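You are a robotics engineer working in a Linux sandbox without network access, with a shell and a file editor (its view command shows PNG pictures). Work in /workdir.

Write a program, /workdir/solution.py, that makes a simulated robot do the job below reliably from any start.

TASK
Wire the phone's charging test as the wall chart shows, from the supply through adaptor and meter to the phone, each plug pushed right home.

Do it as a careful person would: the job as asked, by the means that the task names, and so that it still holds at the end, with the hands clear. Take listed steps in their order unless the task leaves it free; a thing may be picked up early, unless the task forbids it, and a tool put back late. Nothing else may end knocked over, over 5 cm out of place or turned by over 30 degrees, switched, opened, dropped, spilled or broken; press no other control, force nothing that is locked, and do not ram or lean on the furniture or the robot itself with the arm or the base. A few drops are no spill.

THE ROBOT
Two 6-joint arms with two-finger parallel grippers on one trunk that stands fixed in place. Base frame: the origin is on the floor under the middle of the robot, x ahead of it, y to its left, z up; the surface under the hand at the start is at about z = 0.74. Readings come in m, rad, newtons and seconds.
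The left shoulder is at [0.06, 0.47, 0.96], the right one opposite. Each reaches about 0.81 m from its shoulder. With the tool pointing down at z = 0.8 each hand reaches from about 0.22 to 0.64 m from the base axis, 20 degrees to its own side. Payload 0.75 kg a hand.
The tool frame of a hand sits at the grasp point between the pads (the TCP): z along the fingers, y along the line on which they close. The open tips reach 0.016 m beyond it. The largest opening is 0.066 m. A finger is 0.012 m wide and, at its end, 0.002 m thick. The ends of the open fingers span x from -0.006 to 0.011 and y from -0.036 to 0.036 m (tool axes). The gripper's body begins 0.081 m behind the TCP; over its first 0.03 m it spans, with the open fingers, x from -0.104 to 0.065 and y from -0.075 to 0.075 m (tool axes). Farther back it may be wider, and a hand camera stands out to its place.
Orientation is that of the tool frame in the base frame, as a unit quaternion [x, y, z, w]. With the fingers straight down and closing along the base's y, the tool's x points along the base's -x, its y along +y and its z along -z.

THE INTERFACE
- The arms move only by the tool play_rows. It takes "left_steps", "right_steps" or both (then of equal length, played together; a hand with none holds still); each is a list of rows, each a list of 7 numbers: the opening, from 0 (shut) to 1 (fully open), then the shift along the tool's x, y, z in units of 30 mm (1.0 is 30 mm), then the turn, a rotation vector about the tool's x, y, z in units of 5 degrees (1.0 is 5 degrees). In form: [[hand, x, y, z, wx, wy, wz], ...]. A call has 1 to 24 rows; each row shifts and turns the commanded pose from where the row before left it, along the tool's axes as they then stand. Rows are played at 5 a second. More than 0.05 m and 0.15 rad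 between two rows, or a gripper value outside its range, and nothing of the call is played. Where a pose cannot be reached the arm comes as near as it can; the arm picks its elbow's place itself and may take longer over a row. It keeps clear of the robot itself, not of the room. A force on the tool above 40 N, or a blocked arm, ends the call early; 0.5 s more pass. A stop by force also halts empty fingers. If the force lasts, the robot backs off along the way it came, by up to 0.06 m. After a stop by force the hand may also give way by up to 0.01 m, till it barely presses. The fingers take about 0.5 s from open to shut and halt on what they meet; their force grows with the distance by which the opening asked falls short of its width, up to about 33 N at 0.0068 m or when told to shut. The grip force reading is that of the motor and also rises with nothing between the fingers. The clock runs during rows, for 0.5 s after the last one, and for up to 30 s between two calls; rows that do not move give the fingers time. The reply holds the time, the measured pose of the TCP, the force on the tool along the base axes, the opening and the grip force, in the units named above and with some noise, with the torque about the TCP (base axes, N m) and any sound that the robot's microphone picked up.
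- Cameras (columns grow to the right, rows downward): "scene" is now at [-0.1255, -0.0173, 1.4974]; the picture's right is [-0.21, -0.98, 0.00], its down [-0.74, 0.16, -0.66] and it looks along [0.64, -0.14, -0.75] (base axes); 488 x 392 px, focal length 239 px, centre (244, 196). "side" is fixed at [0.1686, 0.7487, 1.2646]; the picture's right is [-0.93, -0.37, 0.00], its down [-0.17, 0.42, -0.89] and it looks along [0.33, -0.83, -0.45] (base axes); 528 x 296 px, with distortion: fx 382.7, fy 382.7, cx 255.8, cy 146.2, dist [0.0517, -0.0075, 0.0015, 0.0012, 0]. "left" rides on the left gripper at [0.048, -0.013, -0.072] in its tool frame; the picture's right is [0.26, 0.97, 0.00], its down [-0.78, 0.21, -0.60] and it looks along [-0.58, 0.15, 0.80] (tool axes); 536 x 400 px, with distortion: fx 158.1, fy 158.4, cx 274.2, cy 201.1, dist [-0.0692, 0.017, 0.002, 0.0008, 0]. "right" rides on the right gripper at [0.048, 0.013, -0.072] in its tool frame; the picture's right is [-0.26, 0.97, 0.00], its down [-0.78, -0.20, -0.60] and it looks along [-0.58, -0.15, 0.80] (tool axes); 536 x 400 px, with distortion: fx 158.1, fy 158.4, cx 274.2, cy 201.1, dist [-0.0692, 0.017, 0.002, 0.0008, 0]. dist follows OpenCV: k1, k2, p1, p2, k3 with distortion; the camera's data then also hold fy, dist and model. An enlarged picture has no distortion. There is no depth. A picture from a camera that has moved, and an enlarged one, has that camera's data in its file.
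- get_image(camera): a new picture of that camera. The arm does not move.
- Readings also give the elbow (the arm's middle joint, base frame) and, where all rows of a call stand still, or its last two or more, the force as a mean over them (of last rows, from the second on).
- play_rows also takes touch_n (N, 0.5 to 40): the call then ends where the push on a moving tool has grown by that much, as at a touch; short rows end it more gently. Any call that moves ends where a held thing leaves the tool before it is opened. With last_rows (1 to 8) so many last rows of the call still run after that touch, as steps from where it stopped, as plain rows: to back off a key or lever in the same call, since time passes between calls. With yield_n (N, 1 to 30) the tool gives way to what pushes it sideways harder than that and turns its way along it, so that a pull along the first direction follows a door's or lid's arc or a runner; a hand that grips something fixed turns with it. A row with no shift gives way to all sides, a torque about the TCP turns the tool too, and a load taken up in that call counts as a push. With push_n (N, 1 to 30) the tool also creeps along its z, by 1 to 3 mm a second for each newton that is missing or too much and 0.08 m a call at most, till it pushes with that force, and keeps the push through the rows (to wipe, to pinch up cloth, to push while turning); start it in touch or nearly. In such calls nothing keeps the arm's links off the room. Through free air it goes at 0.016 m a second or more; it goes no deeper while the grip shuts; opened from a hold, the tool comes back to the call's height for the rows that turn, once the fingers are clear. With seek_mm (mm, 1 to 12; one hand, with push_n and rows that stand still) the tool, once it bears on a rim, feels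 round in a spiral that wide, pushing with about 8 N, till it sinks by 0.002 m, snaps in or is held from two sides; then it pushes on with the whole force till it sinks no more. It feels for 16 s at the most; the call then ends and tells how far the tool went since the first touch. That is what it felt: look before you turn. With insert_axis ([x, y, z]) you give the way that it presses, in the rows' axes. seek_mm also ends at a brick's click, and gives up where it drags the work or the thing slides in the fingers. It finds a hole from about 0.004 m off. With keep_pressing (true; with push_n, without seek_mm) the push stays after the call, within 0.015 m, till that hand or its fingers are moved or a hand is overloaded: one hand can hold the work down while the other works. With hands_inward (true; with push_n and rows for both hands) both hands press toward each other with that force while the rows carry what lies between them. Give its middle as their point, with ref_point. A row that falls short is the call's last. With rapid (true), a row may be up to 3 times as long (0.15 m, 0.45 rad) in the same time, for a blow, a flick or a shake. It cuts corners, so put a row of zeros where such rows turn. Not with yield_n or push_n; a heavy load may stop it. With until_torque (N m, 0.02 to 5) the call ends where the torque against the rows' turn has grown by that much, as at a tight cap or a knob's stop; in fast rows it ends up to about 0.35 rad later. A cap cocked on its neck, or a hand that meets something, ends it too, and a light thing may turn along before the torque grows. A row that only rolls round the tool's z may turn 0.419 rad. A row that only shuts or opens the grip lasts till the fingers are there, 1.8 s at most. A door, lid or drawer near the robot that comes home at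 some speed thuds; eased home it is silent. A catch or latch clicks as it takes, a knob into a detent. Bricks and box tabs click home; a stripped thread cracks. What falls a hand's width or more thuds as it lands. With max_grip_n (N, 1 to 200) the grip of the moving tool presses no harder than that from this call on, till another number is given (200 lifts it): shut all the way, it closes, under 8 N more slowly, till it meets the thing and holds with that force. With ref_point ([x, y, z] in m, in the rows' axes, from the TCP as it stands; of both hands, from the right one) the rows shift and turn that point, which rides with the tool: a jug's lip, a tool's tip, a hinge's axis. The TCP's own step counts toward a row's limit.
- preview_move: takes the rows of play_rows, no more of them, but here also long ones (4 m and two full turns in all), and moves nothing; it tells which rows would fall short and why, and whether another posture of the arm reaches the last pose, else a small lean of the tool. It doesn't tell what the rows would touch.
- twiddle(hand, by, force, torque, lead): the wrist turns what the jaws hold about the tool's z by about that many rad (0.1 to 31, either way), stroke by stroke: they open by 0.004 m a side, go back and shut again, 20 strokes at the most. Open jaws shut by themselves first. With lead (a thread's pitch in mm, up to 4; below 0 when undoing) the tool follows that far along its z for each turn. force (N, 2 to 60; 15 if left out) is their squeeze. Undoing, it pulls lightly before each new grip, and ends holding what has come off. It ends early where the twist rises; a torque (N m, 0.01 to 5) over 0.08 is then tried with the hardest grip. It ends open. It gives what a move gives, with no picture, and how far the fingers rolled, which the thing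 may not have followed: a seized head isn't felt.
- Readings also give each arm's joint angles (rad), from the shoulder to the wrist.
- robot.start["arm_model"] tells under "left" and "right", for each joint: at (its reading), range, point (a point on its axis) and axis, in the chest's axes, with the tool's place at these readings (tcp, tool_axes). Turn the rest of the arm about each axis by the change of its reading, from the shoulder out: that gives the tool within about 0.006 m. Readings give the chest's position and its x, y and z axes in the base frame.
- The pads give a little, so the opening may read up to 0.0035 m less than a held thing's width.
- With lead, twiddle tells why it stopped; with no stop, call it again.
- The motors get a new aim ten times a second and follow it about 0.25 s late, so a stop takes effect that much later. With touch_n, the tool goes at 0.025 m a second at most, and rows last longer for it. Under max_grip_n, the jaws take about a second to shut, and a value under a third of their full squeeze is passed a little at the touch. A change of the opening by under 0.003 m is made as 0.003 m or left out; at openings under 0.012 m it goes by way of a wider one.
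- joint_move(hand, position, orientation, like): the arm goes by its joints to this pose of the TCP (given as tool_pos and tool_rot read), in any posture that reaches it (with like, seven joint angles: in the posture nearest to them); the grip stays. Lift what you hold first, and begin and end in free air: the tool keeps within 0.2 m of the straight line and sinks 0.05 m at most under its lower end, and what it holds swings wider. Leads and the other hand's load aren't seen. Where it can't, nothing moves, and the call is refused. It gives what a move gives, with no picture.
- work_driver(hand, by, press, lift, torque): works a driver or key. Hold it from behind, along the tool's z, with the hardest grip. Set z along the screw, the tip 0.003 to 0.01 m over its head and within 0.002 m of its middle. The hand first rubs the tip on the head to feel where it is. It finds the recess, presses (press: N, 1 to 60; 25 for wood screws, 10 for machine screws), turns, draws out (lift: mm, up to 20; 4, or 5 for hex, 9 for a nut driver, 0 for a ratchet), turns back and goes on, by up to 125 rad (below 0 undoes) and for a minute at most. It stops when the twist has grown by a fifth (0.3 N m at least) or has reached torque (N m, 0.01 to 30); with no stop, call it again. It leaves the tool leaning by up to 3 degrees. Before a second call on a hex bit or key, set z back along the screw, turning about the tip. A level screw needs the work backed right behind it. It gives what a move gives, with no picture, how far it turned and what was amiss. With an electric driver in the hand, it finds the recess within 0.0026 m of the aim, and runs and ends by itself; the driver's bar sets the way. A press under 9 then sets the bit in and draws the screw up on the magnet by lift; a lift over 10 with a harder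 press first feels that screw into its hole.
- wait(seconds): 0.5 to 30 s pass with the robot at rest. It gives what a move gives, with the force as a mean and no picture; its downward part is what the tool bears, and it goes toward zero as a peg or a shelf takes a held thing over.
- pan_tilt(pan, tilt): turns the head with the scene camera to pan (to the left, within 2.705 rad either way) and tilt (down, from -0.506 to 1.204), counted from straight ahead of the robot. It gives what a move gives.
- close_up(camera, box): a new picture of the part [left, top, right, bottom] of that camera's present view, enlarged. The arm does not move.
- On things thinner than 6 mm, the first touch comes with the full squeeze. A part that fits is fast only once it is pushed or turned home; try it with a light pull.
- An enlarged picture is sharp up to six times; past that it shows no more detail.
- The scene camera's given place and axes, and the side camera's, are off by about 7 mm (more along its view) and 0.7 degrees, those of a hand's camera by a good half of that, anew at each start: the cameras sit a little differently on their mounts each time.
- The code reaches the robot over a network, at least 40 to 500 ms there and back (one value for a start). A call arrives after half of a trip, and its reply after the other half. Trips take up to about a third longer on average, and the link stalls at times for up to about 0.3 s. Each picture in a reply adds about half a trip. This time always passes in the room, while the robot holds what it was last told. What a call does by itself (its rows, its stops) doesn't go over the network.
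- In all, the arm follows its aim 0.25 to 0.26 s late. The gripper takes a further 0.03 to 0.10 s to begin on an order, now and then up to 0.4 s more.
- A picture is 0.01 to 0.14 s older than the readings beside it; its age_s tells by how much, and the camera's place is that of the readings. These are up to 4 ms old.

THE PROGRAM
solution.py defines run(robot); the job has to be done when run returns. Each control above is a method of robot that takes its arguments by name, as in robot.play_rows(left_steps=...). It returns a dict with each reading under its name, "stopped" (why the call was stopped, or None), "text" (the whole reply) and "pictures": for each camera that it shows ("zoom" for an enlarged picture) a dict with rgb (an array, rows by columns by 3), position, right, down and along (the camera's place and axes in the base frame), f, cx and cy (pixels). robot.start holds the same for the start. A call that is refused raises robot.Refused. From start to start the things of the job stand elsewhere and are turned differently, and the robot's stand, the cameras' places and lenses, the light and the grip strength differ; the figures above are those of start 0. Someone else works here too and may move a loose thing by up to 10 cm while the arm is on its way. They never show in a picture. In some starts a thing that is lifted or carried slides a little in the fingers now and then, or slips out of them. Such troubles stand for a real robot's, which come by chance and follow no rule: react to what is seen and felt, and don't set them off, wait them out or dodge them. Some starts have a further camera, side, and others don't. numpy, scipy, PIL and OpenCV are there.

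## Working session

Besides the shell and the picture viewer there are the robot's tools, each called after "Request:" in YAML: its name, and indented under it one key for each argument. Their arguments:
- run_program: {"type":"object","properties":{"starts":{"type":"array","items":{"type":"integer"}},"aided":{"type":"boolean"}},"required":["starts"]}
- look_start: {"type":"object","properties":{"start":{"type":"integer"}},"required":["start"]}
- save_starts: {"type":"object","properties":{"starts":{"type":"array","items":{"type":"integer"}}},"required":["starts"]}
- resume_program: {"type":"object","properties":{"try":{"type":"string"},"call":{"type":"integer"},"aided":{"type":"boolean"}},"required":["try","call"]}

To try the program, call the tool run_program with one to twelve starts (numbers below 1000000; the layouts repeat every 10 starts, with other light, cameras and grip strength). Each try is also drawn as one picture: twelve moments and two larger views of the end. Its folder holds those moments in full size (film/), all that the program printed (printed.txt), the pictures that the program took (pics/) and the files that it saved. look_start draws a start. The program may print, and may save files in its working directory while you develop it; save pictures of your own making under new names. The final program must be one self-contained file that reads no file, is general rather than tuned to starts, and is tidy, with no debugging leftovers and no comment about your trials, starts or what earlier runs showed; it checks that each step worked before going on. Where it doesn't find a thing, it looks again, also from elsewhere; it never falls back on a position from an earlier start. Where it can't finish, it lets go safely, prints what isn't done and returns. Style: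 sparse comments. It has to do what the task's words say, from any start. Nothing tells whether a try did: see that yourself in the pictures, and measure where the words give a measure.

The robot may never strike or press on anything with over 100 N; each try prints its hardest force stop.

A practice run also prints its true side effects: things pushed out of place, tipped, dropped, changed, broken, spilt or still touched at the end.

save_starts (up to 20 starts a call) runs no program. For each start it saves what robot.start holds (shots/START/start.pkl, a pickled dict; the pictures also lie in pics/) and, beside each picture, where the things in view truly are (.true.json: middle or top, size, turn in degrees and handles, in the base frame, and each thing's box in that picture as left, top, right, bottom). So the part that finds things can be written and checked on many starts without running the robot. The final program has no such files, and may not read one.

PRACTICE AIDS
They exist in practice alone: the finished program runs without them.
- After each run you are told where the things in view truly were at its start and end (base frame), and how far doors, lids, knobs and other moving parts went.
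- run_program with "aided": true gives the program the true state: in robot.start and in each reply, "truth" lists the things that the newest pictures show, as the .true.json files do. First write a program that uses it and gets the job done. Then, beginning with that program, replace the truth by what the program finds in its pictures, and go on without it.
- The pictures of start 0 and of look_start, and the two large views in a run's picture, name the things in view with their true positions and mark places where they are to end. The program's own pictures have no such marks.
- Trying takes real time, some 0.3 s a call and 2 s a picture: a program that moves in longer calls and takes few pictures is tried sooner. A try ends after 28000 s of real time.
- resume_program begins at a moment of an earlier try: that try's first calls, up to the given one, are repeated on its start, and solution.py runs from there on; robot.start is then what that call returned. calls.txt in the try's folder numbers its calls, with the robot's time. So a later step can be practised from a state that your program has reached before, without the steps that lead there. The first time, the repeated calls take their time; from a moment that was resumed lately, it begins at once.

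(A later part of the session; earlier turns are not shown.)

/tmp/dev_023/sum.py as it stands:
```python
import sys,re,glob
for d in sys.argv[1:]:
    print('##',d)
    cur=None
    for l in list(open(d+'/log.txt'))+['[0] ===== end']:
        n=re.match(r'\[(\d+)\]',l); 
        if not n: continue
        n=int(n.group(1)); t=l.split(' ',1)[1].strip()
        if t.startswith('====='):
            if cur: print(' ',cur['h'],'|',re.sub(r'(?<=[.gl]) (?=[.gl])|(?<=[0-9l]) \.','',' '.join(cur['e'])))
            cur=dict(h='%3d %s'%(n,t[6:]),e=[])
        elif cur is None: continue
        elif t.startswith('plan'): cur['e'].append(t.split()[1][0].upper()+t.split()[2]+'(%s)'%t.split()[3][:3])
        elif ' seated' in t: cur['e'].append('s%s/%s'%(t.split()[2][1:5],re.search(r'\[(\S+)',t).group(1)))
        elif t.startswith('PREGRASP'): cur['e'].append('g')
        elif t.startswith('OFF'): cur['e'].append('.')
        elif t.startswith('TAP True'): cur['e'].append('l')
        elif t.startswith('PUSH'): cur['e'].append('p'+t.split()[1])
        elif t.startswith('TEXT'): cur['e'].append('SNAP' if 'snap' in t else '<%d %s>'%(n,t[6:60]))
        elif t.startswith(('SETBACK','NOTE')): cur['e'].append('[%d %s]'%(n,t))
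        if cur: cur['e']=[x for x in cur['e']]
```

```bash
cd /workdir; cat dev/p3_model.py dev/p9_dbg.py; cat dev/t31.py
```

```text
# ---------------------------------------------------------------- what the things look like

MAT, RIM, HOLE = (215, 135, 50), (155, 145, 140), (52, 33, 14)
BLUE, YELLOW, WHITE = (42, 64, 112), (158, 120, 9), (192, 182, 172)
RED, BLACK, GREY = (165, 32, 18), (36, 25, 18), (100, 100, 85)
TABLE, SOCKET_HEIGHT = 0.74, 42.4 * MM


def silhouette(low, high, radius, eye, colours, tag="case", gap=4 * MM, ways=(0, 1, 2)):
    """Outline of a box with rounded edges as seen from eye."""
    low, high = np.array(low, float), np.array(high, float)
    lines = []
    for k in ways:
        i, j = (k + 1) % 3, (k + 2) % 3
        for si, sj in ((1, 1), (1, -1), (-1, 1), (-1, -1)):
            core = np.array([high[n] - radius if s > 0 else low[n] + radius for n, s in ((i, si), (j, sj))])
            to_eye = eye[[i, j]] - core
            turn = np.arccos(min(radius / np.linalg.norm(to_eye), 1))
            for angle in np.arctan2(to_eye[1], to_eye[0]) + np.array([turn, -turn]):
                out = np.zeros(3)
                out[[i, j]] = np.cos(angle), np.sin(angle)
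                if out[i] * si >= 0 and out[j] * sj >= 0:
                    a, b = np.zeros((2, 3))
                    a[[i, j]] = b[[i, j]] = core + radius * out[[i, j]]
                    a[k], b[k] = low[k] + radius, high[k] - radius
                    lines.append(line(a, b, out, colours, tag=tag, gap=gap))
    return sum(lines, edges(np.zeros((0, 3)), X, Y))


def slot(centre, wide, high, face, tag):
    return frame_of(centre, wide, high, (HOLE, RIM, face), 0.6 * MM, tag, gap=0.8 * MM)


def jack(centre, radius, ring, face, tag, inner=2.75 * MM):
    return (circle(centre, inner, (HOLE, RIM, ring), 0.6 * MM, tag, 16)
            + circle(centre, radius, (ring, RIM, face) if face is BLUE else (ring, face), 0.6 * MM * (face is BLUE), tag))


class Solid:
    """A convex body that hides what lies behind it."""

    def __init__(self, corners):
        self.corners = np.asarray(corners)
        self.planes = np.unique(np.round(ConvexHull(self.corners).equations, 6), axis=0)

    def hides(self, points, eye, margin=0.4 * MM):
        here = points @ self.planes[:, :3].T + self.planes[:, 3] - margin
        there = self.planes[:, :3] @ eye + self.planes[:, 3] - margin
        cut = here / np.where(np.abs(here - there) > 1e-9, here - there, 1e-9)
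        enter = np.where(here > 0, np.where(there > 0, 2, cut), 0).max(1)
        return enter < np.where((here <= 0) & (there > 0), cut, 1).min(1)


class Tube(Solid):
    """A bar along x. Each end is (x, width, height, corner radius) in mm."""

    def __init__(self, back, front, flats=3):
        quarter = np.r_[np.zeros(flats), np.linspace(0, np.pi / 2, 7), np.full(flats, np.pi / 2)]
        reach_z = np.minimum((np.arange(len(quarter)) + 0.5) / (flats + 0.5), 1)
        reach_y = reach_z[::-1]

        def around(y, z):
            return np.stack([np.zeros(4 * len(y)), np.r_[y, -y[::-1], -y, y[::-1]], np.r_[z, z[::-1], -z, -z[::-1]]], 1)

        self.out = around(np.cos(quarter), np.sin(quarter))
        self.back, self.front = (MM * (x * X + around(reach_y * (w / 2 - r), reach_z * (h / 2 - r)) + r * self.out)
                                 for x, w, h, r in (back, front))
        self.run = np.cross(X, self.out)
        self.normal = unit(np.cross(self.run, self.front - self.back))
        self.corners = np.vstack([self.back, self.front])
        sides = np.c_[self.normal, -np.sum(self.normal * self.back, 1)]
        self.planes = np.vstack([sides, [-1, 0, 0, back[0] * MM], [1, 0, 0, -front[0] * MM]])
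        self.spaced = np.linalg.norm(self.back - np.roll(self.back, 1, 0), axis=1) > 1e-5

    def outline(self, eye, colours, tag, ends=(True, True), count=16):
        facing = np.sum(self.normal * (eye - self.back), 1)
        parts = []
        for i in np.flatnonzero(facing * np.roll(facing, 1) < 0):
            share = facing[i] / (facing[i] - facing[i - 1])
            a, b, out = (v[i] + share * (v[i - 1] - v[i]) for v in (self.back, self.front, self.normal))
            parts.append(edges(a + np.outer(np.linspace(0.06, 0.94, count), b - a), unit(b - a), out, colours, tag=tag))
        for ring, way, wanted in ((self.back, -X, ends[0]), (self.front, X, ends[1])):
            open_end = way @ (eye - ring[0]) > 0
            across = self.normal if open_end else np.tile(way, (len(ring), 1))
            rim = self.spaced & wanted & ((facing > 0) != open_end)
            crease = self.spaced & wanted & open_end & (facing > 0)
            parts.append(edges(ring[rim], self.run[rim], across[rim], colours, tag=tag))
            parts.append(edges(ring[crease], self.run[crease], across[crease], tag="crease"))
        return sum(parts[1:], parts[0])


def mean_over(zone):
    return zone / zone.sum()


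class Thing:
    size_doubt = np.zeros((0, 0))

    def stretch(self, part, size):
        return 0


class Box(Thing):
    """A device. Its frame stands on the table under the middle of its front, x pointing into it."""

    def __init__(self, name, size, radius, colour, foot, sockets, marks=()):
        self.name, self.radius, self.colour, self.foot, self.plugs = name, radius * MM, colour, foot, {}
        self.low, self.high = MM * np.array([0, -size[1] / 2, 1]), MM * np.array([size[0], size[1] / 2, size[2]])
        self.sockets = {label: np.array([0, y * MM, SOCKET_HEIGHT]) for label, (y, _) in sockets.items()}
        marks = [draw(self.sockets[label], colour, label) for label, (_, draw) in sockets.items()] + list(marks)
        self.marks = sum(marks[1:], marks[0])

    def edges(self, T):
        eye = inv(T)[:3, 3]
        case = silhouette(self.low, self.high, self.radius, eye, (self.colour, MAT), gap=3 * MM)
        low, high = case.at[:, 2] < 5 * MM, case.at[:, 2] > self.high[2] - self.radius
        foot, top = case[low], case[high]
        whole = (case[~low & ~high] + edges(foot.at, foot.along, foot.across, (self.colour, self.foot), tag="foot")
                 + edges(top.at, top.along, top.across, tag="top") + self.marks)
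        for label, plug in self.plugs.items():
            whole = whole[~plug.body.hides(whole.at - self.sockets[label], eye - self.sockets[label], MM)]
        return whole


class Phone(Thing):
    """The phone on its stand, in a frame like a Box's."""

    name, FRAME, GLASS, MIRRORING = "phone", (80, 80, 105), (38, 38, 38), ((55, 45, 45), (115, 115, 112))

    def __init__(self):
        self.low, self.high = MM * np.array([0, -48, 0]), MM * np.array([160, 48, 50])
        self.sockets, self.plugs = {"IN": SOCKET_HEIGHT * Z}, {}
        self.width, self.length, self.stand = 73.5 * MM, 158 * MM, 59.5 * MM

    def edges(self, T):
        eye = inv(T)[:3, 3]
        upright = pose((0.5 * MM + self.length / 2) * X, np.array([Z, Y, -X]).T)
        plan = self.width / MM, self.length / MM, 9.0
        slab, slab_eye = Tube((38.2, *plan), (46.0, *plan), 6), carry(inv(upright), eye)
        case = slab.outline(slab_eye, None, "case", count=4)
        case = case[case.tag == "case"].moved(upright)
        block = (14.9 * MM, -self.stand / 2, 0.3 * MM), (0.12, self.stand / 2, 0.036), 1.2 * MM, eye
        stand = (silhouette(*block, ((29, 25, 25), (56, 35, 17)), "stand", 1.5 * MM, ways=(1,))
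                 + silhouette(*block, ((32, 27, 26), (85, 55, 25)), "stand", 1.5 * MM, ways=(2,)))
        stand = stand[(stand.at[:, 0] < 0.019) & ~slab.hides(carry(inv(upright), stand.at), slab_eye, 2 * MM)]
        ends = MM * np.array([[0.8, -24, 46.4], [0.8, 24, 46.4]])
        glass = (line(*ends, X, (self.FRAME, RIM, self.GLASS), 0.6 * MM, "glass")
                 + line(*ends, X, self.MIRRORING, tag="glass", gap=1.3 * MM))
        return (case[np.abs(case.at[:, 0] - 0.073) > 0.033] + stand + glass
                + narrow_slot(self.sockets["IN"], self.FRAME, "IN"))


def wide_slot(centre, face, tag):
    return slot(centre, 13.8 * MM, 6.25 * MM, face, tag)


def narrow_slot(centre, face, tag):
    return slot(centre, 10.15 * MM, 4.2 * MM, face, tag)


def make_devices():
    def jack_of(ring, radius):
        return lambda centre, face, tag: jack(centre, radius * MM, ring, face, tag)

    knobs = [circle(MM * np.array([0, y, 78.4]), 11.27 * MM, (BLACK, WHITE), tag="knob") for y in (-28, 28)]
    volts = frame_of(122.2 * MM * Z, 103.4 * MM, 45.2 * MM, (BLACK, WHITE), 0, "display", 2 * MM, 4 * MM)
    reading = frame_of(70.3 * MM * Z, 68.2 * MM, 20.8 * MM, (GREY, BLACK, YELLOW), MM, "display", 2 * MM)
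    return [Box("supply", (200, 126.2, 155), 4.3, WHITE, (60, 34, 12),
                {"-": (25, jack_of(BLACK, 8.13)), "+": (-25, jack_of(RED, 8.13))}, knobs + [volts]),
            Box("adaptor", (89.2, 159, 76.8), 4.6, BLUE, (90, 52, 18),
                {"-": (51.8, jack_of(BLACK, 8.63)), "+": (5, jack_of(RED, 8.63)), "OUT": (-49.8, wide_slot)}),
            Box("meter", (68.4, 114.2, 95.9), 4.85, YELLOW, (60, 34, 12),
                {"IN": (29.7, narrow_slot), "OUT": (-29.7, wide_slot)}, [reading]),
            Phone()]


class Plug(Thing):
    """Its frame lies in the middle of the body's front, x along the pin."""

    spacing, stray, tilt_doubt, least_match, least_support = 15, 0.05, (7, 6), 0.6, 0.6
    grip_heights = [5 * MM]

    def __init__(self, kind, width, height, length, pin, play, most_roll):
        self.play, self.most_roll = np.array(play) * MM, most_roll * DEG
        self.kind, self.width, self.height, self.length = kind, width * MM, height * MM, length * MM
        self.pin = pin[0] * MM
        self.body = Tube((-length, width, height, 2.7), (0, width, height, 2.7))
        self.sleeve = Tube((-length - 9.5, 4.6, 4.6, 2.3), (-length, 6.8, 6.8, 3.4))
        self.cord = Tube((-length - 35, 16, 16, 8), (-length - 9, 4, 4, 2))
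        self.metal = Tube((0, *pin[1:]), pin)
        self.screen = None

    def __str__(self):
        return self.kind + " plug"

    def edges(self, T):
        eye = inv(T)[:3, 3]
        body = self.body.outline(eye, None, "body", count=20)
        sleeve = self.sleeve.outline(eye, None, "sleeve", (False, False), 10)
        whole = (body[~self.sleeve.hides(body.at, eye) & ~self.cord.hides(body.at, eye)]
                 + sleeve[~self.body.hides(sleeve.at, eye)])
        if self.screen:
            # In the hand, only the front's edge tells how the plug is pitched, so it counts twice.
            whole.tag[whole.at[:, 0] == 0] = "front"
            whole = whole + whole[whole.tag == "front"]
            whole = whole[~self.screen(carry(T, whole.at))]
        return whole

    def match(self, x, y, own, bare):
        """Weighs its colour round the body's middle: about 1 over a plug with its cord behind it, far less elsewhere."""
        ahead, y = np.abs(x) - self.length / 2, np.abs(y)
        outside = np.maximum(ahead, y - self.width / 2)
        around = (outside > 5 * MM) & (outside < 10 * MM) & ((x > -self.length / 2) | (y > 7 * MM))
        tail = (np.abs(ahead - 22 * MM) < 7 * MM) & (y < 9 * MM)
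        return own(mean_over(outside < 0) - mean_over(around)) + np.clip(own(-2 * np.sign(x) * mean_over(tail)), -0.15, 0.15)


class Cord(Thing):
    """A piece of a lead's cord, in a frame like a plug's. Its bend is fitted; its height has to be felt."""

    width, height, length = 3.6 * MM, 3.6 * MM, 22 * MM
    spacing, stray, tilt_doubt, least_match, least_support = 7, 0.025, (0.1, 1), 0.25, 0.6
    most_roll, grip_heights, size_doubt = 0, MM * np.arange(0, -15, -3), np.array([[1.5 * MM]])
    body = Tube((-22, 3.6, 3.6, 1.8), (0, 3.6, 3.6, 1.8))

    def __str__(self):
        return "cord"

    def edges(self, T):
        return self.body.outline(inv(T)[:3, 3], None, "body", (False, False), 40)

    def stretch(self, part, size):
        return np.outer((2 * part.at[:, 0] / self.length + 1) ** 2 * size[0], Y)

    def match(self, x, y, own, bare):
        """The share of its colour along the middle, where the mat is bare to both sides."""
        along, y = np.abs(x) < 0.55 * self.length, np.abs(y)
        sides = bare(mean_over(along & (y > 4 * MM) & (y < 14 * MM)))
        thin = mean_over(along & (y < 1.4 * MM)) - 3 * mean_over(along & (y > 3.8 * MM) & (y < 5.5 * MM))
        return own(thin) * np.clip(10 * sides - 8.5, 0, 1)


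class Blot(Thing):
    """A plug's outline in a picture that is bright where it has the plug's colour."""

    def __init__(self, plug):
        self.plug, self.stretch = plug, plug.stretch

    def edges(self, T):
        whole, eye = self.plug.edges(T), inv(T)[:3, 3]
        backed = self.plug.body.hides(2 * whole.at - eye, eye)
        whole = whole[np.isin(whole.tag, ("body", "front")) | ((whole.tag == "sleeve") & ~backed)]
        whole.first[:] = -1
        return whole


class Seated(Thing):
    """A plug in its socket. A jack's ring has the colour of its test plug, so that plug's front is left out."""

    def __init__(self, plug):
        self.plug = plug

    def edges(self, T):
        whole = self.plug.edges(T)
        return whole[whole.at[:, 0] < -3 * MM] if self.plug is TEST else whole


TEST = Plug("test", 11, 11, 28, (16, 4, 4, 2), (0.8, 0.8), 6)
WIDE = Plug("wide", 17, 9, 24, (9, 12, 4.5, 0.3), (1.5, 1.0), 25)
NARROW = Plug("narrow", 12.7, 8.2, 23, (7, 8.6, 2.8, 0.3), (1.4, 0.9), 25)
CORD = Cord()
GRIP_POINT = pose(-11 * MM * X)
HALF_TURN = pose(axes=rot(np.pi * Z))


class Fingers(Thing):
    """The finger tips in the tool's frame."""

    TIP = np.array([[8.7, 0, 16.9], [8.7, 1.8, 16.9], [-1.2, 0, 16.5], [-1.2, 1.8, 16.5]])
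    ROOT = np.array([[15.9, 3.6, -20], [15.9, 18.5, -20], [-14.1, 3.6, -20], [-14.1, 18.5, -20]])
    KNUCKLE = np.array([[x, y, z] for x, y, z in ((17, 8, -24), (19, 30, -22), (20, 40, -30), (22, 42, -55), (22, 6, -55),
                                                  (-22, 6, -55), (-22, 42, -55), (-18, 40, -28))])

    def __init__(self, opening):
        def both(points):
            return [(MM * points + opening / 2 * Y) * (1, side, 1) for side in (1, -1)]

        self.corners = both(np.vstack([self.TIP, self.ROOT]))
        self.bodies = both(np.vstack([self.TIP, self.TIP + 1.6 * (self.ROOT - self.TIP)])) + both(self.KNUCKLE)

    def edges(self, T):
        eye, parts, colours = inv(T)[:3, 3], [], ((50, 35, 28), MAT)
        for side, (back_in, back_out, front_in, _, _, root_out, root_in, _) in zip((1, -1), self.corners):
            parts.append(line(back_out, (back_out + 3 * root_out) / 4, side * Y, colours, gap=MM))
            parts.append(line(back_in, back_out, Z, colours, gap=0.5 * MM))
            if side * (eye[1] - back_in[1]) < 6 * MM:
                parts += [line(back_in, front_in, Z, colours, gap=MM), line(front_in, root_in, -X, colours, gap=MM)]
        return sum(parts[1:], parts[0])


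import pickle as _pk, time as _time, os as _os
np.set_printoptions(precision=2, suppress=True, linewidth=200)
_S = dict(n=0, k=0, log=open("log.txt", "w") if _os.path.basename(_os.getcwd()) != "workdir" else open("/tmp/log.txt", "w"), clock=0, calls=[])


def _fmt(x):
    if isinstance(x, (float, np.floating)):
        return "%.3g" % x
    if isinstance(x, np.ndarray) and x.dtype.kind == "f":
        big = np.abs(x).max() if x.size else 0
        return "[" + " ".join(("%.1f" if big > 3.5 else "%.2f" if big > 0.8 else "%.3f") % v for v in x.ravel()) + "]"
    if isinstance(x, (tuple, list)):
        return "(" + " ".join(_fmt(v) for v in x) + ")"
    return str(x)


def note(*a):
    print("[%d]" % _S["n"], *[_fmt(x) for x in a], file=_S["log"], flush=True)


def record(arm, reply, q, expected):
    _S["calls"].append(dict(n=_S["n"], side=arm.side, aim=arm.aim, q=q, expected=expected, way=arm.way, sag=arm.sag, command=arm.command, stopped=reply["stopped"],
                            **{k: np.array(reply[arm.side + "_" + k]) for k in ("wrist_force", "wrist_torque", "tool_pos", "tool_rot", "opening")}))
    _pk.dump(_S["calls"], open("moves.pkl", "wb"))


def sketch(name, view, fit, *a):
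    _S["k"] += 1
    note("#%d" % _S["k"], name, fit and fit.support(), *a)
    im = (255 * (view.rgb[..., ::-1] / 255.0) ** 0.75).astype(np.uint8)
    im = np.ascontiguousarray(np.where(view.hidden[..., None] > 0, (im * 0.85 + np.array([30, 0, 20])).astype(np.uint8), im))
    if fit:
        for u, g in zip(np.vstack([v.pixels(at) for v, at in fit.drawn] + [np.zeros((0, 2))]), fit.agreement):
            if np.abs(u).max() < 3000:
                cv2.circle(im, (int(u[0] * 8), int(u[1] * 8)), 6, (255, 255, 0) if g > 0.35 else (255, 0, 255), -1, cv2.LINE_AA, 3)
    cv2.imwrite("s%03d_%s.jpg" % (_S["k"], name), im, [cv2.IMWRITE_JPEG_QUALITY, 88])


def picture(job, step, found):
    ov = job.table
    im = np.zeros(ov.source.shape + (3,), np.uint8)
    for k, (v, uv) in enumerate(zip(ov.views, ov.pixels)):
        im[ov.source == k] = sample(v.rgb, uv)[ov.source == k]
    im = np.ascontiguousarray(np.where(ov.seen[..., None], im, im // 3)[::-1, ::-1, ::-1])

    def px(p):
        ij = (np.asarray(p)[:2] - ov.places[0, 0, :2]) / ov.CELL
        return int(round(ov.source.shape[1] - 1 - ij[1])), int(round(ov.source.shape[0] - 1 - ij[0]))
    for T in found:
        cv2.arrowedLine(im, px(carry(T, 0.016 * X)), px(carry(T, 0.03 * X)), (255, 255, 0), 1, tipLength=0.5)
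    cv2.putText(im, "%d %s %s" % (_S["n"], step.colour, step.device.name), (3, 280), 0, 0.5, (255, 255, 255))
    cv2.imwrite("t%04d.jpg" % _S["n"], im, [cv2.IMWRITE_JPEG_QUALITY, 92])


def keep(hand, view):
    _S.setdefault("looks", []).append(dict(n=_S["n"], side=hand.side, mount=hand.camera.mount, pose=hand.pose, seen=hand.seen, held=hand.held, place=hand.place, gap=hand.gap,
                                           device=hand.step.device.name, label=hand.step.label, kind=hand.plug.kind, colour=hand.colour, snapped=hand.robot.snapped))
    _pk.dump(_S["looks"], open("looks.pkl", "wb"))


class watch:
    def __init__(self, robot):
        self._r, self.start, self.Refused = robot, robot.start, robot.Refused

    def __getattr__(self, name):
        def call(**kw):
            r = getattr(self._r, name)(**kw)
            _S["n"] += 1
            _S["clock"] = r.get("clock", _S["clock"])
            extra = [l for l in r["text"].split("\n") if l and not l.startswith(("left", "right", "chest", "head", "clock", "stops so far"))]
            if extra and name in ("play_rows", "joint_move", "wait"):
                note("TEXT", extra)
            return r
        return call
import sys,re; sys.path.insert(0,'/workdir/dev')
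from dbg import *
G=parts(1,2,3,4,5,6,7); globals().update(G)
from multiprocessing import Pool
COL=['black','red','white','green']
def one(run):
    moves=pickle.load(open(run+'/moves.pkl','rb')); mounts={l['side']:l['mount'] for l in pickle.load(open(run+'/looks.pkl','rb'))}
    calls=[int(l.split()[0]) for l in open(run+'/calls.txt') if 'close_up' in l]; files=sorted(glob.glob(run+'/pics/*_zoom.png'))
    L=open(run+'/log.txt').read().split('\n'); out=[]
    for i,l in enumerate(L):
        if '=====' in l: colour=l.split()[2]; kind=l.split()[-3] if colour!='check' else ''
        m=re.search(r'shift-(\w+)-(\w+)',l)
        if m: colour,kind=m.groups()
        if 'PREGRASP' in l and 'settle' in L[i+1]:
            n=int(l[1:l.index(']')]); mv=[m for m in moves if m['n']<n][-1]
            if mv['side'] not in mounts: continue
            mount=mounts[mv['side']]; T=pose(mv['tool_pos'],Rotation.from_quat(mv['tool_rot']).as_matrix())
            view=View(load(files[calls.index(n)])); gap=float(mv['opening'])
            for body in Fingers(gap).bodies: view.hide(carry(inv(mount),body),0.006)
            box=np.array(list(product((-3*MM,11*MM),(-gap/2-MM,gap/2+MM),(8*MM,17*MM))))
            pts=carry(inv(mount)@inv(T)@shifted(T,-0.016*Z),box)
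            zone=np.zeros(view.hidden.shape,np.uint8); hull=cv2.convexHull(np.round(view.pixels(pts)).astype(np.int32)); cv2.fillConvexPoly(zone,hull,1)
            scale=(pts[:,2].mean()/view.f[0]/MM)**2
            a={c:scale*(cv2.erode((paint_share(view,c)>0.7).astype(np.uint8),np.ones((7,7),np.uint8))*zone).sum() for c in COL if c!=colour}
            c=max(a,key=a.get); gapline=[x for x in L[i:i+8] if ' gap ' in x]
            im=draw(view,None,1,gain=1.4); cv2.polylines(im,[hull],True,(255,255,0),1); cv2.putText(im,'%s %d %s %.0f'%(run[5:8]+run[-2:],n,c,a[c]),(3,28),0,1.0,(255,255,255),2)
            out.append((a[c],run[5:],n,colour,kind,c,gapline[0].split()[2] if gapline else '',cv2.resize(im,(268,200),interpolation=cv2.INTER_AREA)))
    return out
runs=sorted(sum([glob.glob(x) for x in sys.argv[1:]],[]))
with Pool(2) as p: R=sum(p.map(one,runs,1),[])
R.sort(key=lambda r:-r[0]); print(len(R),[sum(r[0]>t for r in R) for t in (1,3,5,10,20)])
for r in R[:30]: print('%.0f'%r[0],*r[1:-1],end=' | ')
mont([r[-1] for r in R[:30]],'/tmp/m.png',6,(268,200))
```

```bash
cd /workdir; cat dev/show.sh dev/odd.sh; grep -n "=====\|SETBACK\|stopped\|force" runs/029_start41/log.txt | cut -c1-170 | head -50
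```

```text
#!/bin/bash
awk -v a=$2 -v b=$3 '{n=substr($1,2)+0} n>=a&&n<=b' runs/$1/log.txt | grep -E "${4:-OFF|PUSH|plan|gap}" | cut -c1-${5:-150}
#!/bin/bash
# only the steps that were not plain
python3 dev/sum.py "$@" | grep -vE '^ +[0-9]+ (black|red|white|green) [^|]*\| [LR][0-9]+/-?[0-9]+\([0-9.]+\) g+\.{4,5}(l\.)+( p8(l\.)+)* p8 p11( p14)?( p17)?( p20)?( SNAP \.)? p13 s0\.[789][0-9]*/(-0\.[0-7]|[01]\.)[0-9]*$' | grep -vE 'check \|( s0\.[789][0-9]*/(-0\.[0-7]|[01]\.)[0-9]*){8}$' | cut -c1-330
8:[19] ===== black test supply -
57:[59] ===== black test adaptor -
101:[97] ===== red test supply +
152:[137] ===== red test adaptor +
198:[171] TEXT (stopped in row 3 (right hand): the force on the tool passed its limit at 40 N (the readings are from after the stop); the commanded pose is now the measur
242:[195] TEXT (stopped in row 4 (right hand): the force on the tool passed its limit at 40 N (the readings are from after the stop); the commanded pose is now the measur
243:[196] TEXT (stopped in row 4 (right hand): the force on the tool passed its limit at 40 N (the readings are from after the stop); the commanded pose is now the measur
244:[200] SETBACK the right arm is stopped: stopped in row 4 (right hand): the force on the tool passed its limit at 40 N (the readings are from after the stop); the comm
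246:[201] ===== red test adaptor +
270:[228] ===== white wide adaptor OUT
342:[283] ===== white narrow meter IN
421:[342] ===== green wide meter OUT
470:[384] ===== green narrow phone IN
505:[416] ===== check
```

```bash
cd /workdir; dev/show.sh 029_start41 150 228 'OFF|PUSH|plan|gap|TAP|TEXT|SETB|seated' 150; echo; grep -n "stopped in" runs/029_start42/log.txt runs/029_start43/log.txt | cut -c1-140
```

```text
[153] OFF [-42.2 1.1 68.6] [3.3 3.4 -4.2] [0.5 1.7 -5.5]
[156] OFF [-14.0 -4.9 2.4] [0.473 -0.439 -0.465] [-6.5 -13.2 3.5]
[157] TAP False [0.200 0.200]
[158] OFF [-1.96 1.76 -0.54] [-0.456 -0.712 -0.243] [-8.0 -10.8 3.3]
[159] TAP False [0.200 0.200]
[160] OFF [-3.7 0.4 0.9] [0.069 -0.182 -0.193] [-8.4 -12.7 3.2]
[161] TAP True [0.200 0.200]
[162] OFF [1.61 1.93 1.06] [-0.116 -0.319 0.154] [-11.8 -10.9 1.8]
[162] PUSH 8
[164] OFF [1.45 2.48 0.95] [-0.251 -0.029 0.257] [-19.3 -18.7 3.8]
[164] PUSH 11
[166] OFF [1.41 2.73 0.87] [-0.234 0.001 0.210] [-24.3 -19.2 4.6]
[166] PUSH 14
[168] OFF [1.36 3.11 0.84] [-0.309 -0.149 0.553] [-21.8 -10.5 5.1]
[168] PUSH 17
[170] OFF [1.35 3.43 0.62] [-0.442 -0.030 0.732] [-31.3 -20.3 4.4]
[170] PUSH 20
[171] TEXT (stopped in row 3 (right hand): the force on the tool passed its limit at 40 N (the readings are from after the stop); the commanded pose i
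[172] OFF [1.1 4.2 0.4] [-0.414 -0.328 0.445] [-0.10 -0.10 -1.00]
[174] TAP True [0.200 0.200]
[175] OFF [1.3 5.9 14.2] [0.90 -1.27 0.23] [-16.1 -15.7 3.4]
[176] TAP True [0.200 0.200]
[177] OFF [1.3 4.1 8.3] [0.50 -1.09 0.78] [-13.3 -13.4 2.7]
[178] TAP True [0.200 0.200]
[179] OFF [1.1 2.5 4.5] [0.601 0.077 -0.200] [-16.9 -13.9 4.8]
[180] TAP True [0.200 0.200]
[181] OFF [1.09 2.14 3.31] [0.327 -0.463 0.093] [-11.8 -9.4 3.0]
[182] TAP True [0.200 0.200]
[183] OFF [3.05 0.14 0.32] [-0.074 -0.061 0.524] [-14.4 -13.9 2.0]
[183] PUSH 8
[185] OFF [5.0 0.0 -0.1] [-0.33 2.94 0.19] [-14.7 -10.3 -2.8]
[185] PUSH 11
[187] OFF [6.8 0.7 -0.2] [0.1 5.1 -0.4] [-9.6 6.1 -2.5]
[187] PUSH 14
[189] OFF [9.6 0.6 -0.1] [0.52 2.49 -0.07] [-11.5 4.6 -4.6]
[189] PUSH 17
[191] OFF [10.1 0.6 -0.1] [0.63 2.80 -0.46] [-21.2 -4.2 -3.4]
[191] PUSH 20
[193] OFF [10.1 1.3 4.2] [0.33 -2.82 0.22] [-17.3 1.5 -6.5]
[195] TEXT (stopped in row 4 (right hand): the force on the tool passed its limit at 40 N (the readings are from after the stop); the commanded pose i
[196] TEXT (stopped in row 4 (right hand): the force on the tool passed its limit at 40 N (the readings are from after the stop); the commanded pose i
[200] SETBACK the right arm is stopped: stopped in row 4 (right hand): the force on the tool passed its limit at 40 N (the readings are from after the
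[201] #121 seated (0.949 99) 0.999 [-8.2 0.7 -0.1] (0.71 268)
[203] plan right 45/0 1.4 [1.01 0.97 1.11 -1.02 0.82 1.54] [0.98 1.01 1.02 -0.98 0.82 1.47]
[215] gap 10.1 [1.40 1.50 0.30]
[217] OFF [9.0 -0.3 0.4] [3.3 -4.1 -1.7] [1.40 1.50 0.30]
[217] PUSH 8
[219] OFF [12.0 0.1 0.2] [0.278 -0.440 -0.535] [-19.2 -18.8 5.5]
[219] PUSH 11
[220] TEXT (heard: snap)
[221] OFF [16.5 0.6 0.3] [-0.114 -0.118 0.401] [-17.3 -12.4 2.7]
[221] PUSH 13
[228] #132 seated (0.885 100) 0.999 [1.23 0.19 -0.00] (0.717 268)

runs/029_start42/log.txt:347:[295] TEXT (stopped in row 2 (right hand): the force on the tool passed its limit at 40 N (the readings are fro
runs/029_start43/log.txt:211:[195] TEXT (stopped in row 10 (left hand): the arm was blocked; the commanded pose is now the measured one)
runs/029_start43/log.txt:212:[198] TEXT (stopped in row 4 (left hand): the force on the tool passed its limit at 40 N (the readings are from
runs/029_start43/log.txt:213:[203] SETBACK the left arm is stopped: stopped in row 10 (left hand): the arm was blocked; the commanded pose i
```

```bash
cd /workdir; dev/show.sh 029_start42 275 312 'OFF|PUSH|plan|gap|TAP|TEXT|SETB|seated' 150; cat > /tmp/pushes.py <<'E'
import glob,re,sys,numpy as np
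# all pushes: sequence of (newtons, off, force)
rows=[]
for run in sorted(sum([glob.glob(x) for x in sys.argv[1:]],[])):
    L=open(run+'/log.txt').read().split('\n'); cur=None; last=None; kind=''
    for l in L:
        if '=====' in l: kind=' '.join(l.split()[2:4]); 
        if ' plan ' in l: side=l.split()[2]
        if ' OFF ' in l:
            v=[np.array(x.split(),float) for x in re.findall(r'\[([^\]]*)\]',l)[1:]]
            last=v
            if cur is not None and cur['pend']: cur['seq'].append((cur['pend'],v)); cur['pend']=None
        if 'PUSH' in l:
            n=int(l.split()[-1])
            if n==8: cur=dict(run=run[5:],n=l.split()[0],kind=kind,side=side,seq=[(0,last)],pend=None,home=False,stop=False); rows.append(cur)
            if n==13: cur['home']=True; cur=None
            else: cur['pend']=n
        if 'stopped in' in l and cur is not None: cur['stop']=True
        if 'TAP' in l or '=====' in l: cur=None
import pickle; pickle.dump(rows,open('/tmp/pushes.pkl','wb'))
print(len(rows), sum(r['home'] for r in rows))
for r in rows:
    s=r['seq']
    odd = (not r['home'] and len(s)>2) or (r['home'] and s[1][1][0][0]<2.5) or r['stop']
    if odd: print(r['run'],r['n'],r['kind'][-6:],r['side'][0],'HOME' if r['home'] else '----','STOP' if r['stop'] else '',' '.join('%d:%.1f/%.1f/%.0f'%(n,v[0][0],np.abs(v[0][1:]).max(),np.linalg.norm(v[2])) for n,v in s))
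E
python3 /tmp/pushes.py 'runs/02[6-9]*' | cut -c1-220
```

```text
[277] gap 16 [1.90 2.20 -0.30]
[281] OFF [-36.0 -0.2 70.7] [-1.8 -18.1 5.9] [-7.1 -10.3 0.9]
[284] OFF [-18.3 -1.7 -1.4] [0.561 0.194 -0.362] [-9.8 -11.9 0.3]
[285] TAP False [0.200 0.200]
[286] OFF [-3.32 -1.58 -0.06] [0.443 0.007 -0.142] [-9.9 -11.7 1.6]
[287] TAP False [0.200 0.200]
[288] OFF [-3.29 0.50 0.28] [0.207 -0.153 0.410] [-12.4 -13.4 1.9]
[289] TAP True [0.200 0.200]
[290] OFF [3.5 -0.4 -1.0] [0.1 4.2 0.6] [-17.0 -13.3 1.3]
[290] PUSH 8
[292] OFF [5.3 0.4 -0.3] [0.1 -11.6 0.1] [2.7 12.8 0.3]
[292] PUSH 11
[294] OFF [7.7 0.1 -1.1] [-0.279 -0.621 -0.076] [-30.1 -17.1 1.1]
[294] PUSH 14
[295] TEXT (stopped in row 2 (right hand): the force on the tool passed its limit at 40 N (the readings are from after the stop); the commanded pose i
[296] OFF [7.3 -0.1 -1.3] [-0.438 0.060 -0.134] [-17.5 -18.9 -2.7]
[302] #175 seated (0.916 134) 0.978 [-3.13 0.12 -0.14] (0.668 242)
[304] plan right 35/0 0.686 [0.90 0.90 1.17 -0.66 0.81 1.40] [0.88 0.93 1.10 -0.64 0.83 1.35]
173 146
028_start24 [258] narrow r HOME  0:0.9/1.1/15 8:0.9/1.4/22 11:1.1/1.4/27 14:1.2/1.1/30 17:6.9/0.7/29
028_start24 [333] narrow r HOME  0:1.1/1.1/13 8:0.7/1.2/25 11:5.1/0.6/14
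028_start26 [246] narrow r HOME  0:1.1/1.4/15 8:1.1/1.6/20 11:1.7/1.4/26 14:2.1/0.8/31 17:7.7/0.0/31
028_start26 [324] narrow r HOME  0:1.3/1.3/16 8:1.8/1.1/20 11:3.6/0.7/19 14:7.2/0.4/20
028_start29 [363] narrow r ----  0:1.6/1.3/10 8:1.8/1.2/25 11:1.0/1.4/28
028_start30 [208] e wide r HOME  0:0.5/1.3/21 8:1.1/1.0/25 11:4.1/1.5/21 14:9.5/0.5/22
028_start30 [246] narrow r HOME  0:2.0/1.3/10 8:2.0/1.2/21 11:2.2/1.1/25 14:5.0/0.4/20 17:8.4/0.5/25
028_start31 [248] narrow r HOME  0:1.8/1.4/15 8:1.7/1.4/26 11:2.2/0.9/27 14:3.8/0.4/30 17:8.0/0.6/26
028_start32 [320] narrow r HOME  0:1.3/1.5/22 8:1.4/1.3/24 11:4.0/0.5/24 14:7.2/0.1/25
029_start33 [399] narrow r HOME  0:1.0/1.4/16 8:1.1/1.2/24 11:3.6/0.4/22 14:7.2/0.3/25
029_start34 [243] narrow r HOME  0:1.4/1.4/7 8:1.5/1.3/24 11:1.8/1.1/26 14:2.0/1.1/27 17:7.6/0.3/23
029_start34 [318] narrow r HOME  0:1.2/1.1/17 8:1.0/1.0/23 11:2.7/0.4/19 14:6.4/0.1/17
029_start35 [213] e wide r HOME  0:1.6/0.4/7 8:2.1/0.6/14 11:4.0/0.7/29 14:8.7/0.6/24
029_start35 [289] n wide r ----  0:3.1/1.6/11 8:3.0/3.0/12 11:3.0/3.1/17 14:2.1/3.5/25 17:1.9/3.5/27 20:1.6/3.8/24
029_start35 [304] n wide r HOME  0:1.3/2.1/13 8:2.5/0.2/15 11:4.5/0.5/14 14:7.2/0.3/17 17:9.2/0.2/28
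029_start35 [346] narrow r HOME  0:1.7/1.4/12 8:1.4/1.2/24 11:3.2/0.6/20 14:7.5/0.6/19
029_start36 [209] e wide l HOME  0:1.0/0.7/17 8:1.9/0.5/24 11:3.9/0.8/22 14:8.4/0.5/23
029_start37 [123] d test l ----  0:2.9/0.3/9 8:6.2/0.4/16 11:9.5/0.4/19 14:10.7/0.4/27 17:11.3/0.4/29 20:11.9/0.4/38
029_start37 [231] e wide l HOME  0:1.2/1.0/19 8:1.5/0.8/22 11:4.9/1.1/23 14:9.7/0.7/24
029_start37 [349] narrow r HOME  0:1.4/1.3/15 8:1.3/1.2/26 11:1.2/1.2/28 14:3.8/0.2/23 17:7.4/0.4/24
029_start38 [197] e wide r HOME  0:0.5/1.3/10 8:2.4/0.2/14 11:4.4/0.4/18 14:8.7/0.2/22
029_start38 [235] narrow r HOME  0:1.8/1.1/12 8:1.8/1.2/21 11:3.7/0.4/20 14:4.0/0.5/28 17:7.9/0.7/24
029_start39 [237] narrow l HOME  0:0.5/1.6/7 8:0.7/1.5/13 11:1.1/1.1/22 14:3.4/0.4/26 17:7.2/0.4/22
029_start39 [313] narrow r HOME  0:0.9/1.5/16 8:0.7/1.3/25 11:7.1/0.9/10
029_start40 [205] e wide r HOME  0:0.1/1.5/20 8:1.1/1.1/23 11:4.7/0.4/24 14:9.3/0.5/28
029_start40 [243] narrow r ----  0:1.4/1.9/13 8:1.5/2.1/22 11:1.4/2.1/24 14:1.5/2.2/26 17:1.7/2.1/27 20:1.6/1.9/28
029_start40 [334] narrow r HOME  0:1.2/1.0/17 8:2.3/0.9/23 11:2.7/0.7/14 14:7.2/0.3/29 17:7.4/0.5/31
029_start41 [162] d test r ---- STOP 0:1.6/1.9/16 8:1.4/2.5/27 11:1.4/2.7/31 14:1.4/3.1/25 17:1.4/3.4/38 20:1.1/4.2/1
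029_start41 [183] d test r ---- STOP 0:3.0/0.3/20 8:5.0/0.1/18 11:6.8/0.7/12 14:9.6/0.6/13 17:10.1/0.6/22 20:10.1/4.2/19
029_start41 [308] narrow r ----  0:0.9/2.2/18 8:0.9/2.7/20 11:0.7/3.4/25
029_start41 [315] narrow r ----  0:0.9/1.9/18 8:1.0/2.4/18 11:0.8/2.9/28
029_start41 [322] narrow r ----  0:0.9/2.1/9 8:0.8/2.2/23 11:0.8/2.3/21
029_start41 [329] narrow r HOME  0:1.6/0.3/13 8:2.5/0.6/17 11:4.2/0.3/27 14:7.5/0.2/20
029_start42 [245] narrow l ----  0:0.9/1.2/15 8:0.8/1.1/30 11:0.8/1.3/21
029_start42 [254] narrow l HOME  0:0.6/0.4/17 8:1.9/1.1/29 11:5.7/1.1/28
029_start42 [290] n wide r ---- STOP 0:3.5/1.0/22 8:5.3/0.4/13 11:7.7/1.1/35 14:7.3/1.3/26
029_start43 [41] k test l HOME  0:2.3/1.8/16 8:2.3/1.4/27 11:6.4/0.7/17 14:10.7/0.5/17 17:16.3/0.4/14
029_start43 [269] narrow r ----  0:1.0/1.7/17 8:0.9/1.8/22 11:0.8/1.8/19
029_start43 [276] narrow r ----  0:0.8/1.8/17 8:0.8/1.9/25 11:0.9/1.9/27
029_start43 [283] narrow r HOME  0:1.1/1.3/9 8:1.3/1.3/26 11:1.5/1.2/30 14:7.5/0.2/22
029_start43 [323] n wide r ----  0:1.8/1.6/15 8:1.6/2.8/19 11:1.6/2.9/23 14:1.5/2.9/25 17:1.6/2.9/32 20:1.7/3.1/34
029_start43 [380] narrow r HOME  0:0.9/1.3/16 8:1.6/0.9/20 11:3.6/1.0/24 14:6.9/1.1/28
029_start44 [319] narrow r HOME  0:1.4/1.2/13 8:1.9/1.0/27 11:7.4/0.5/16
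```

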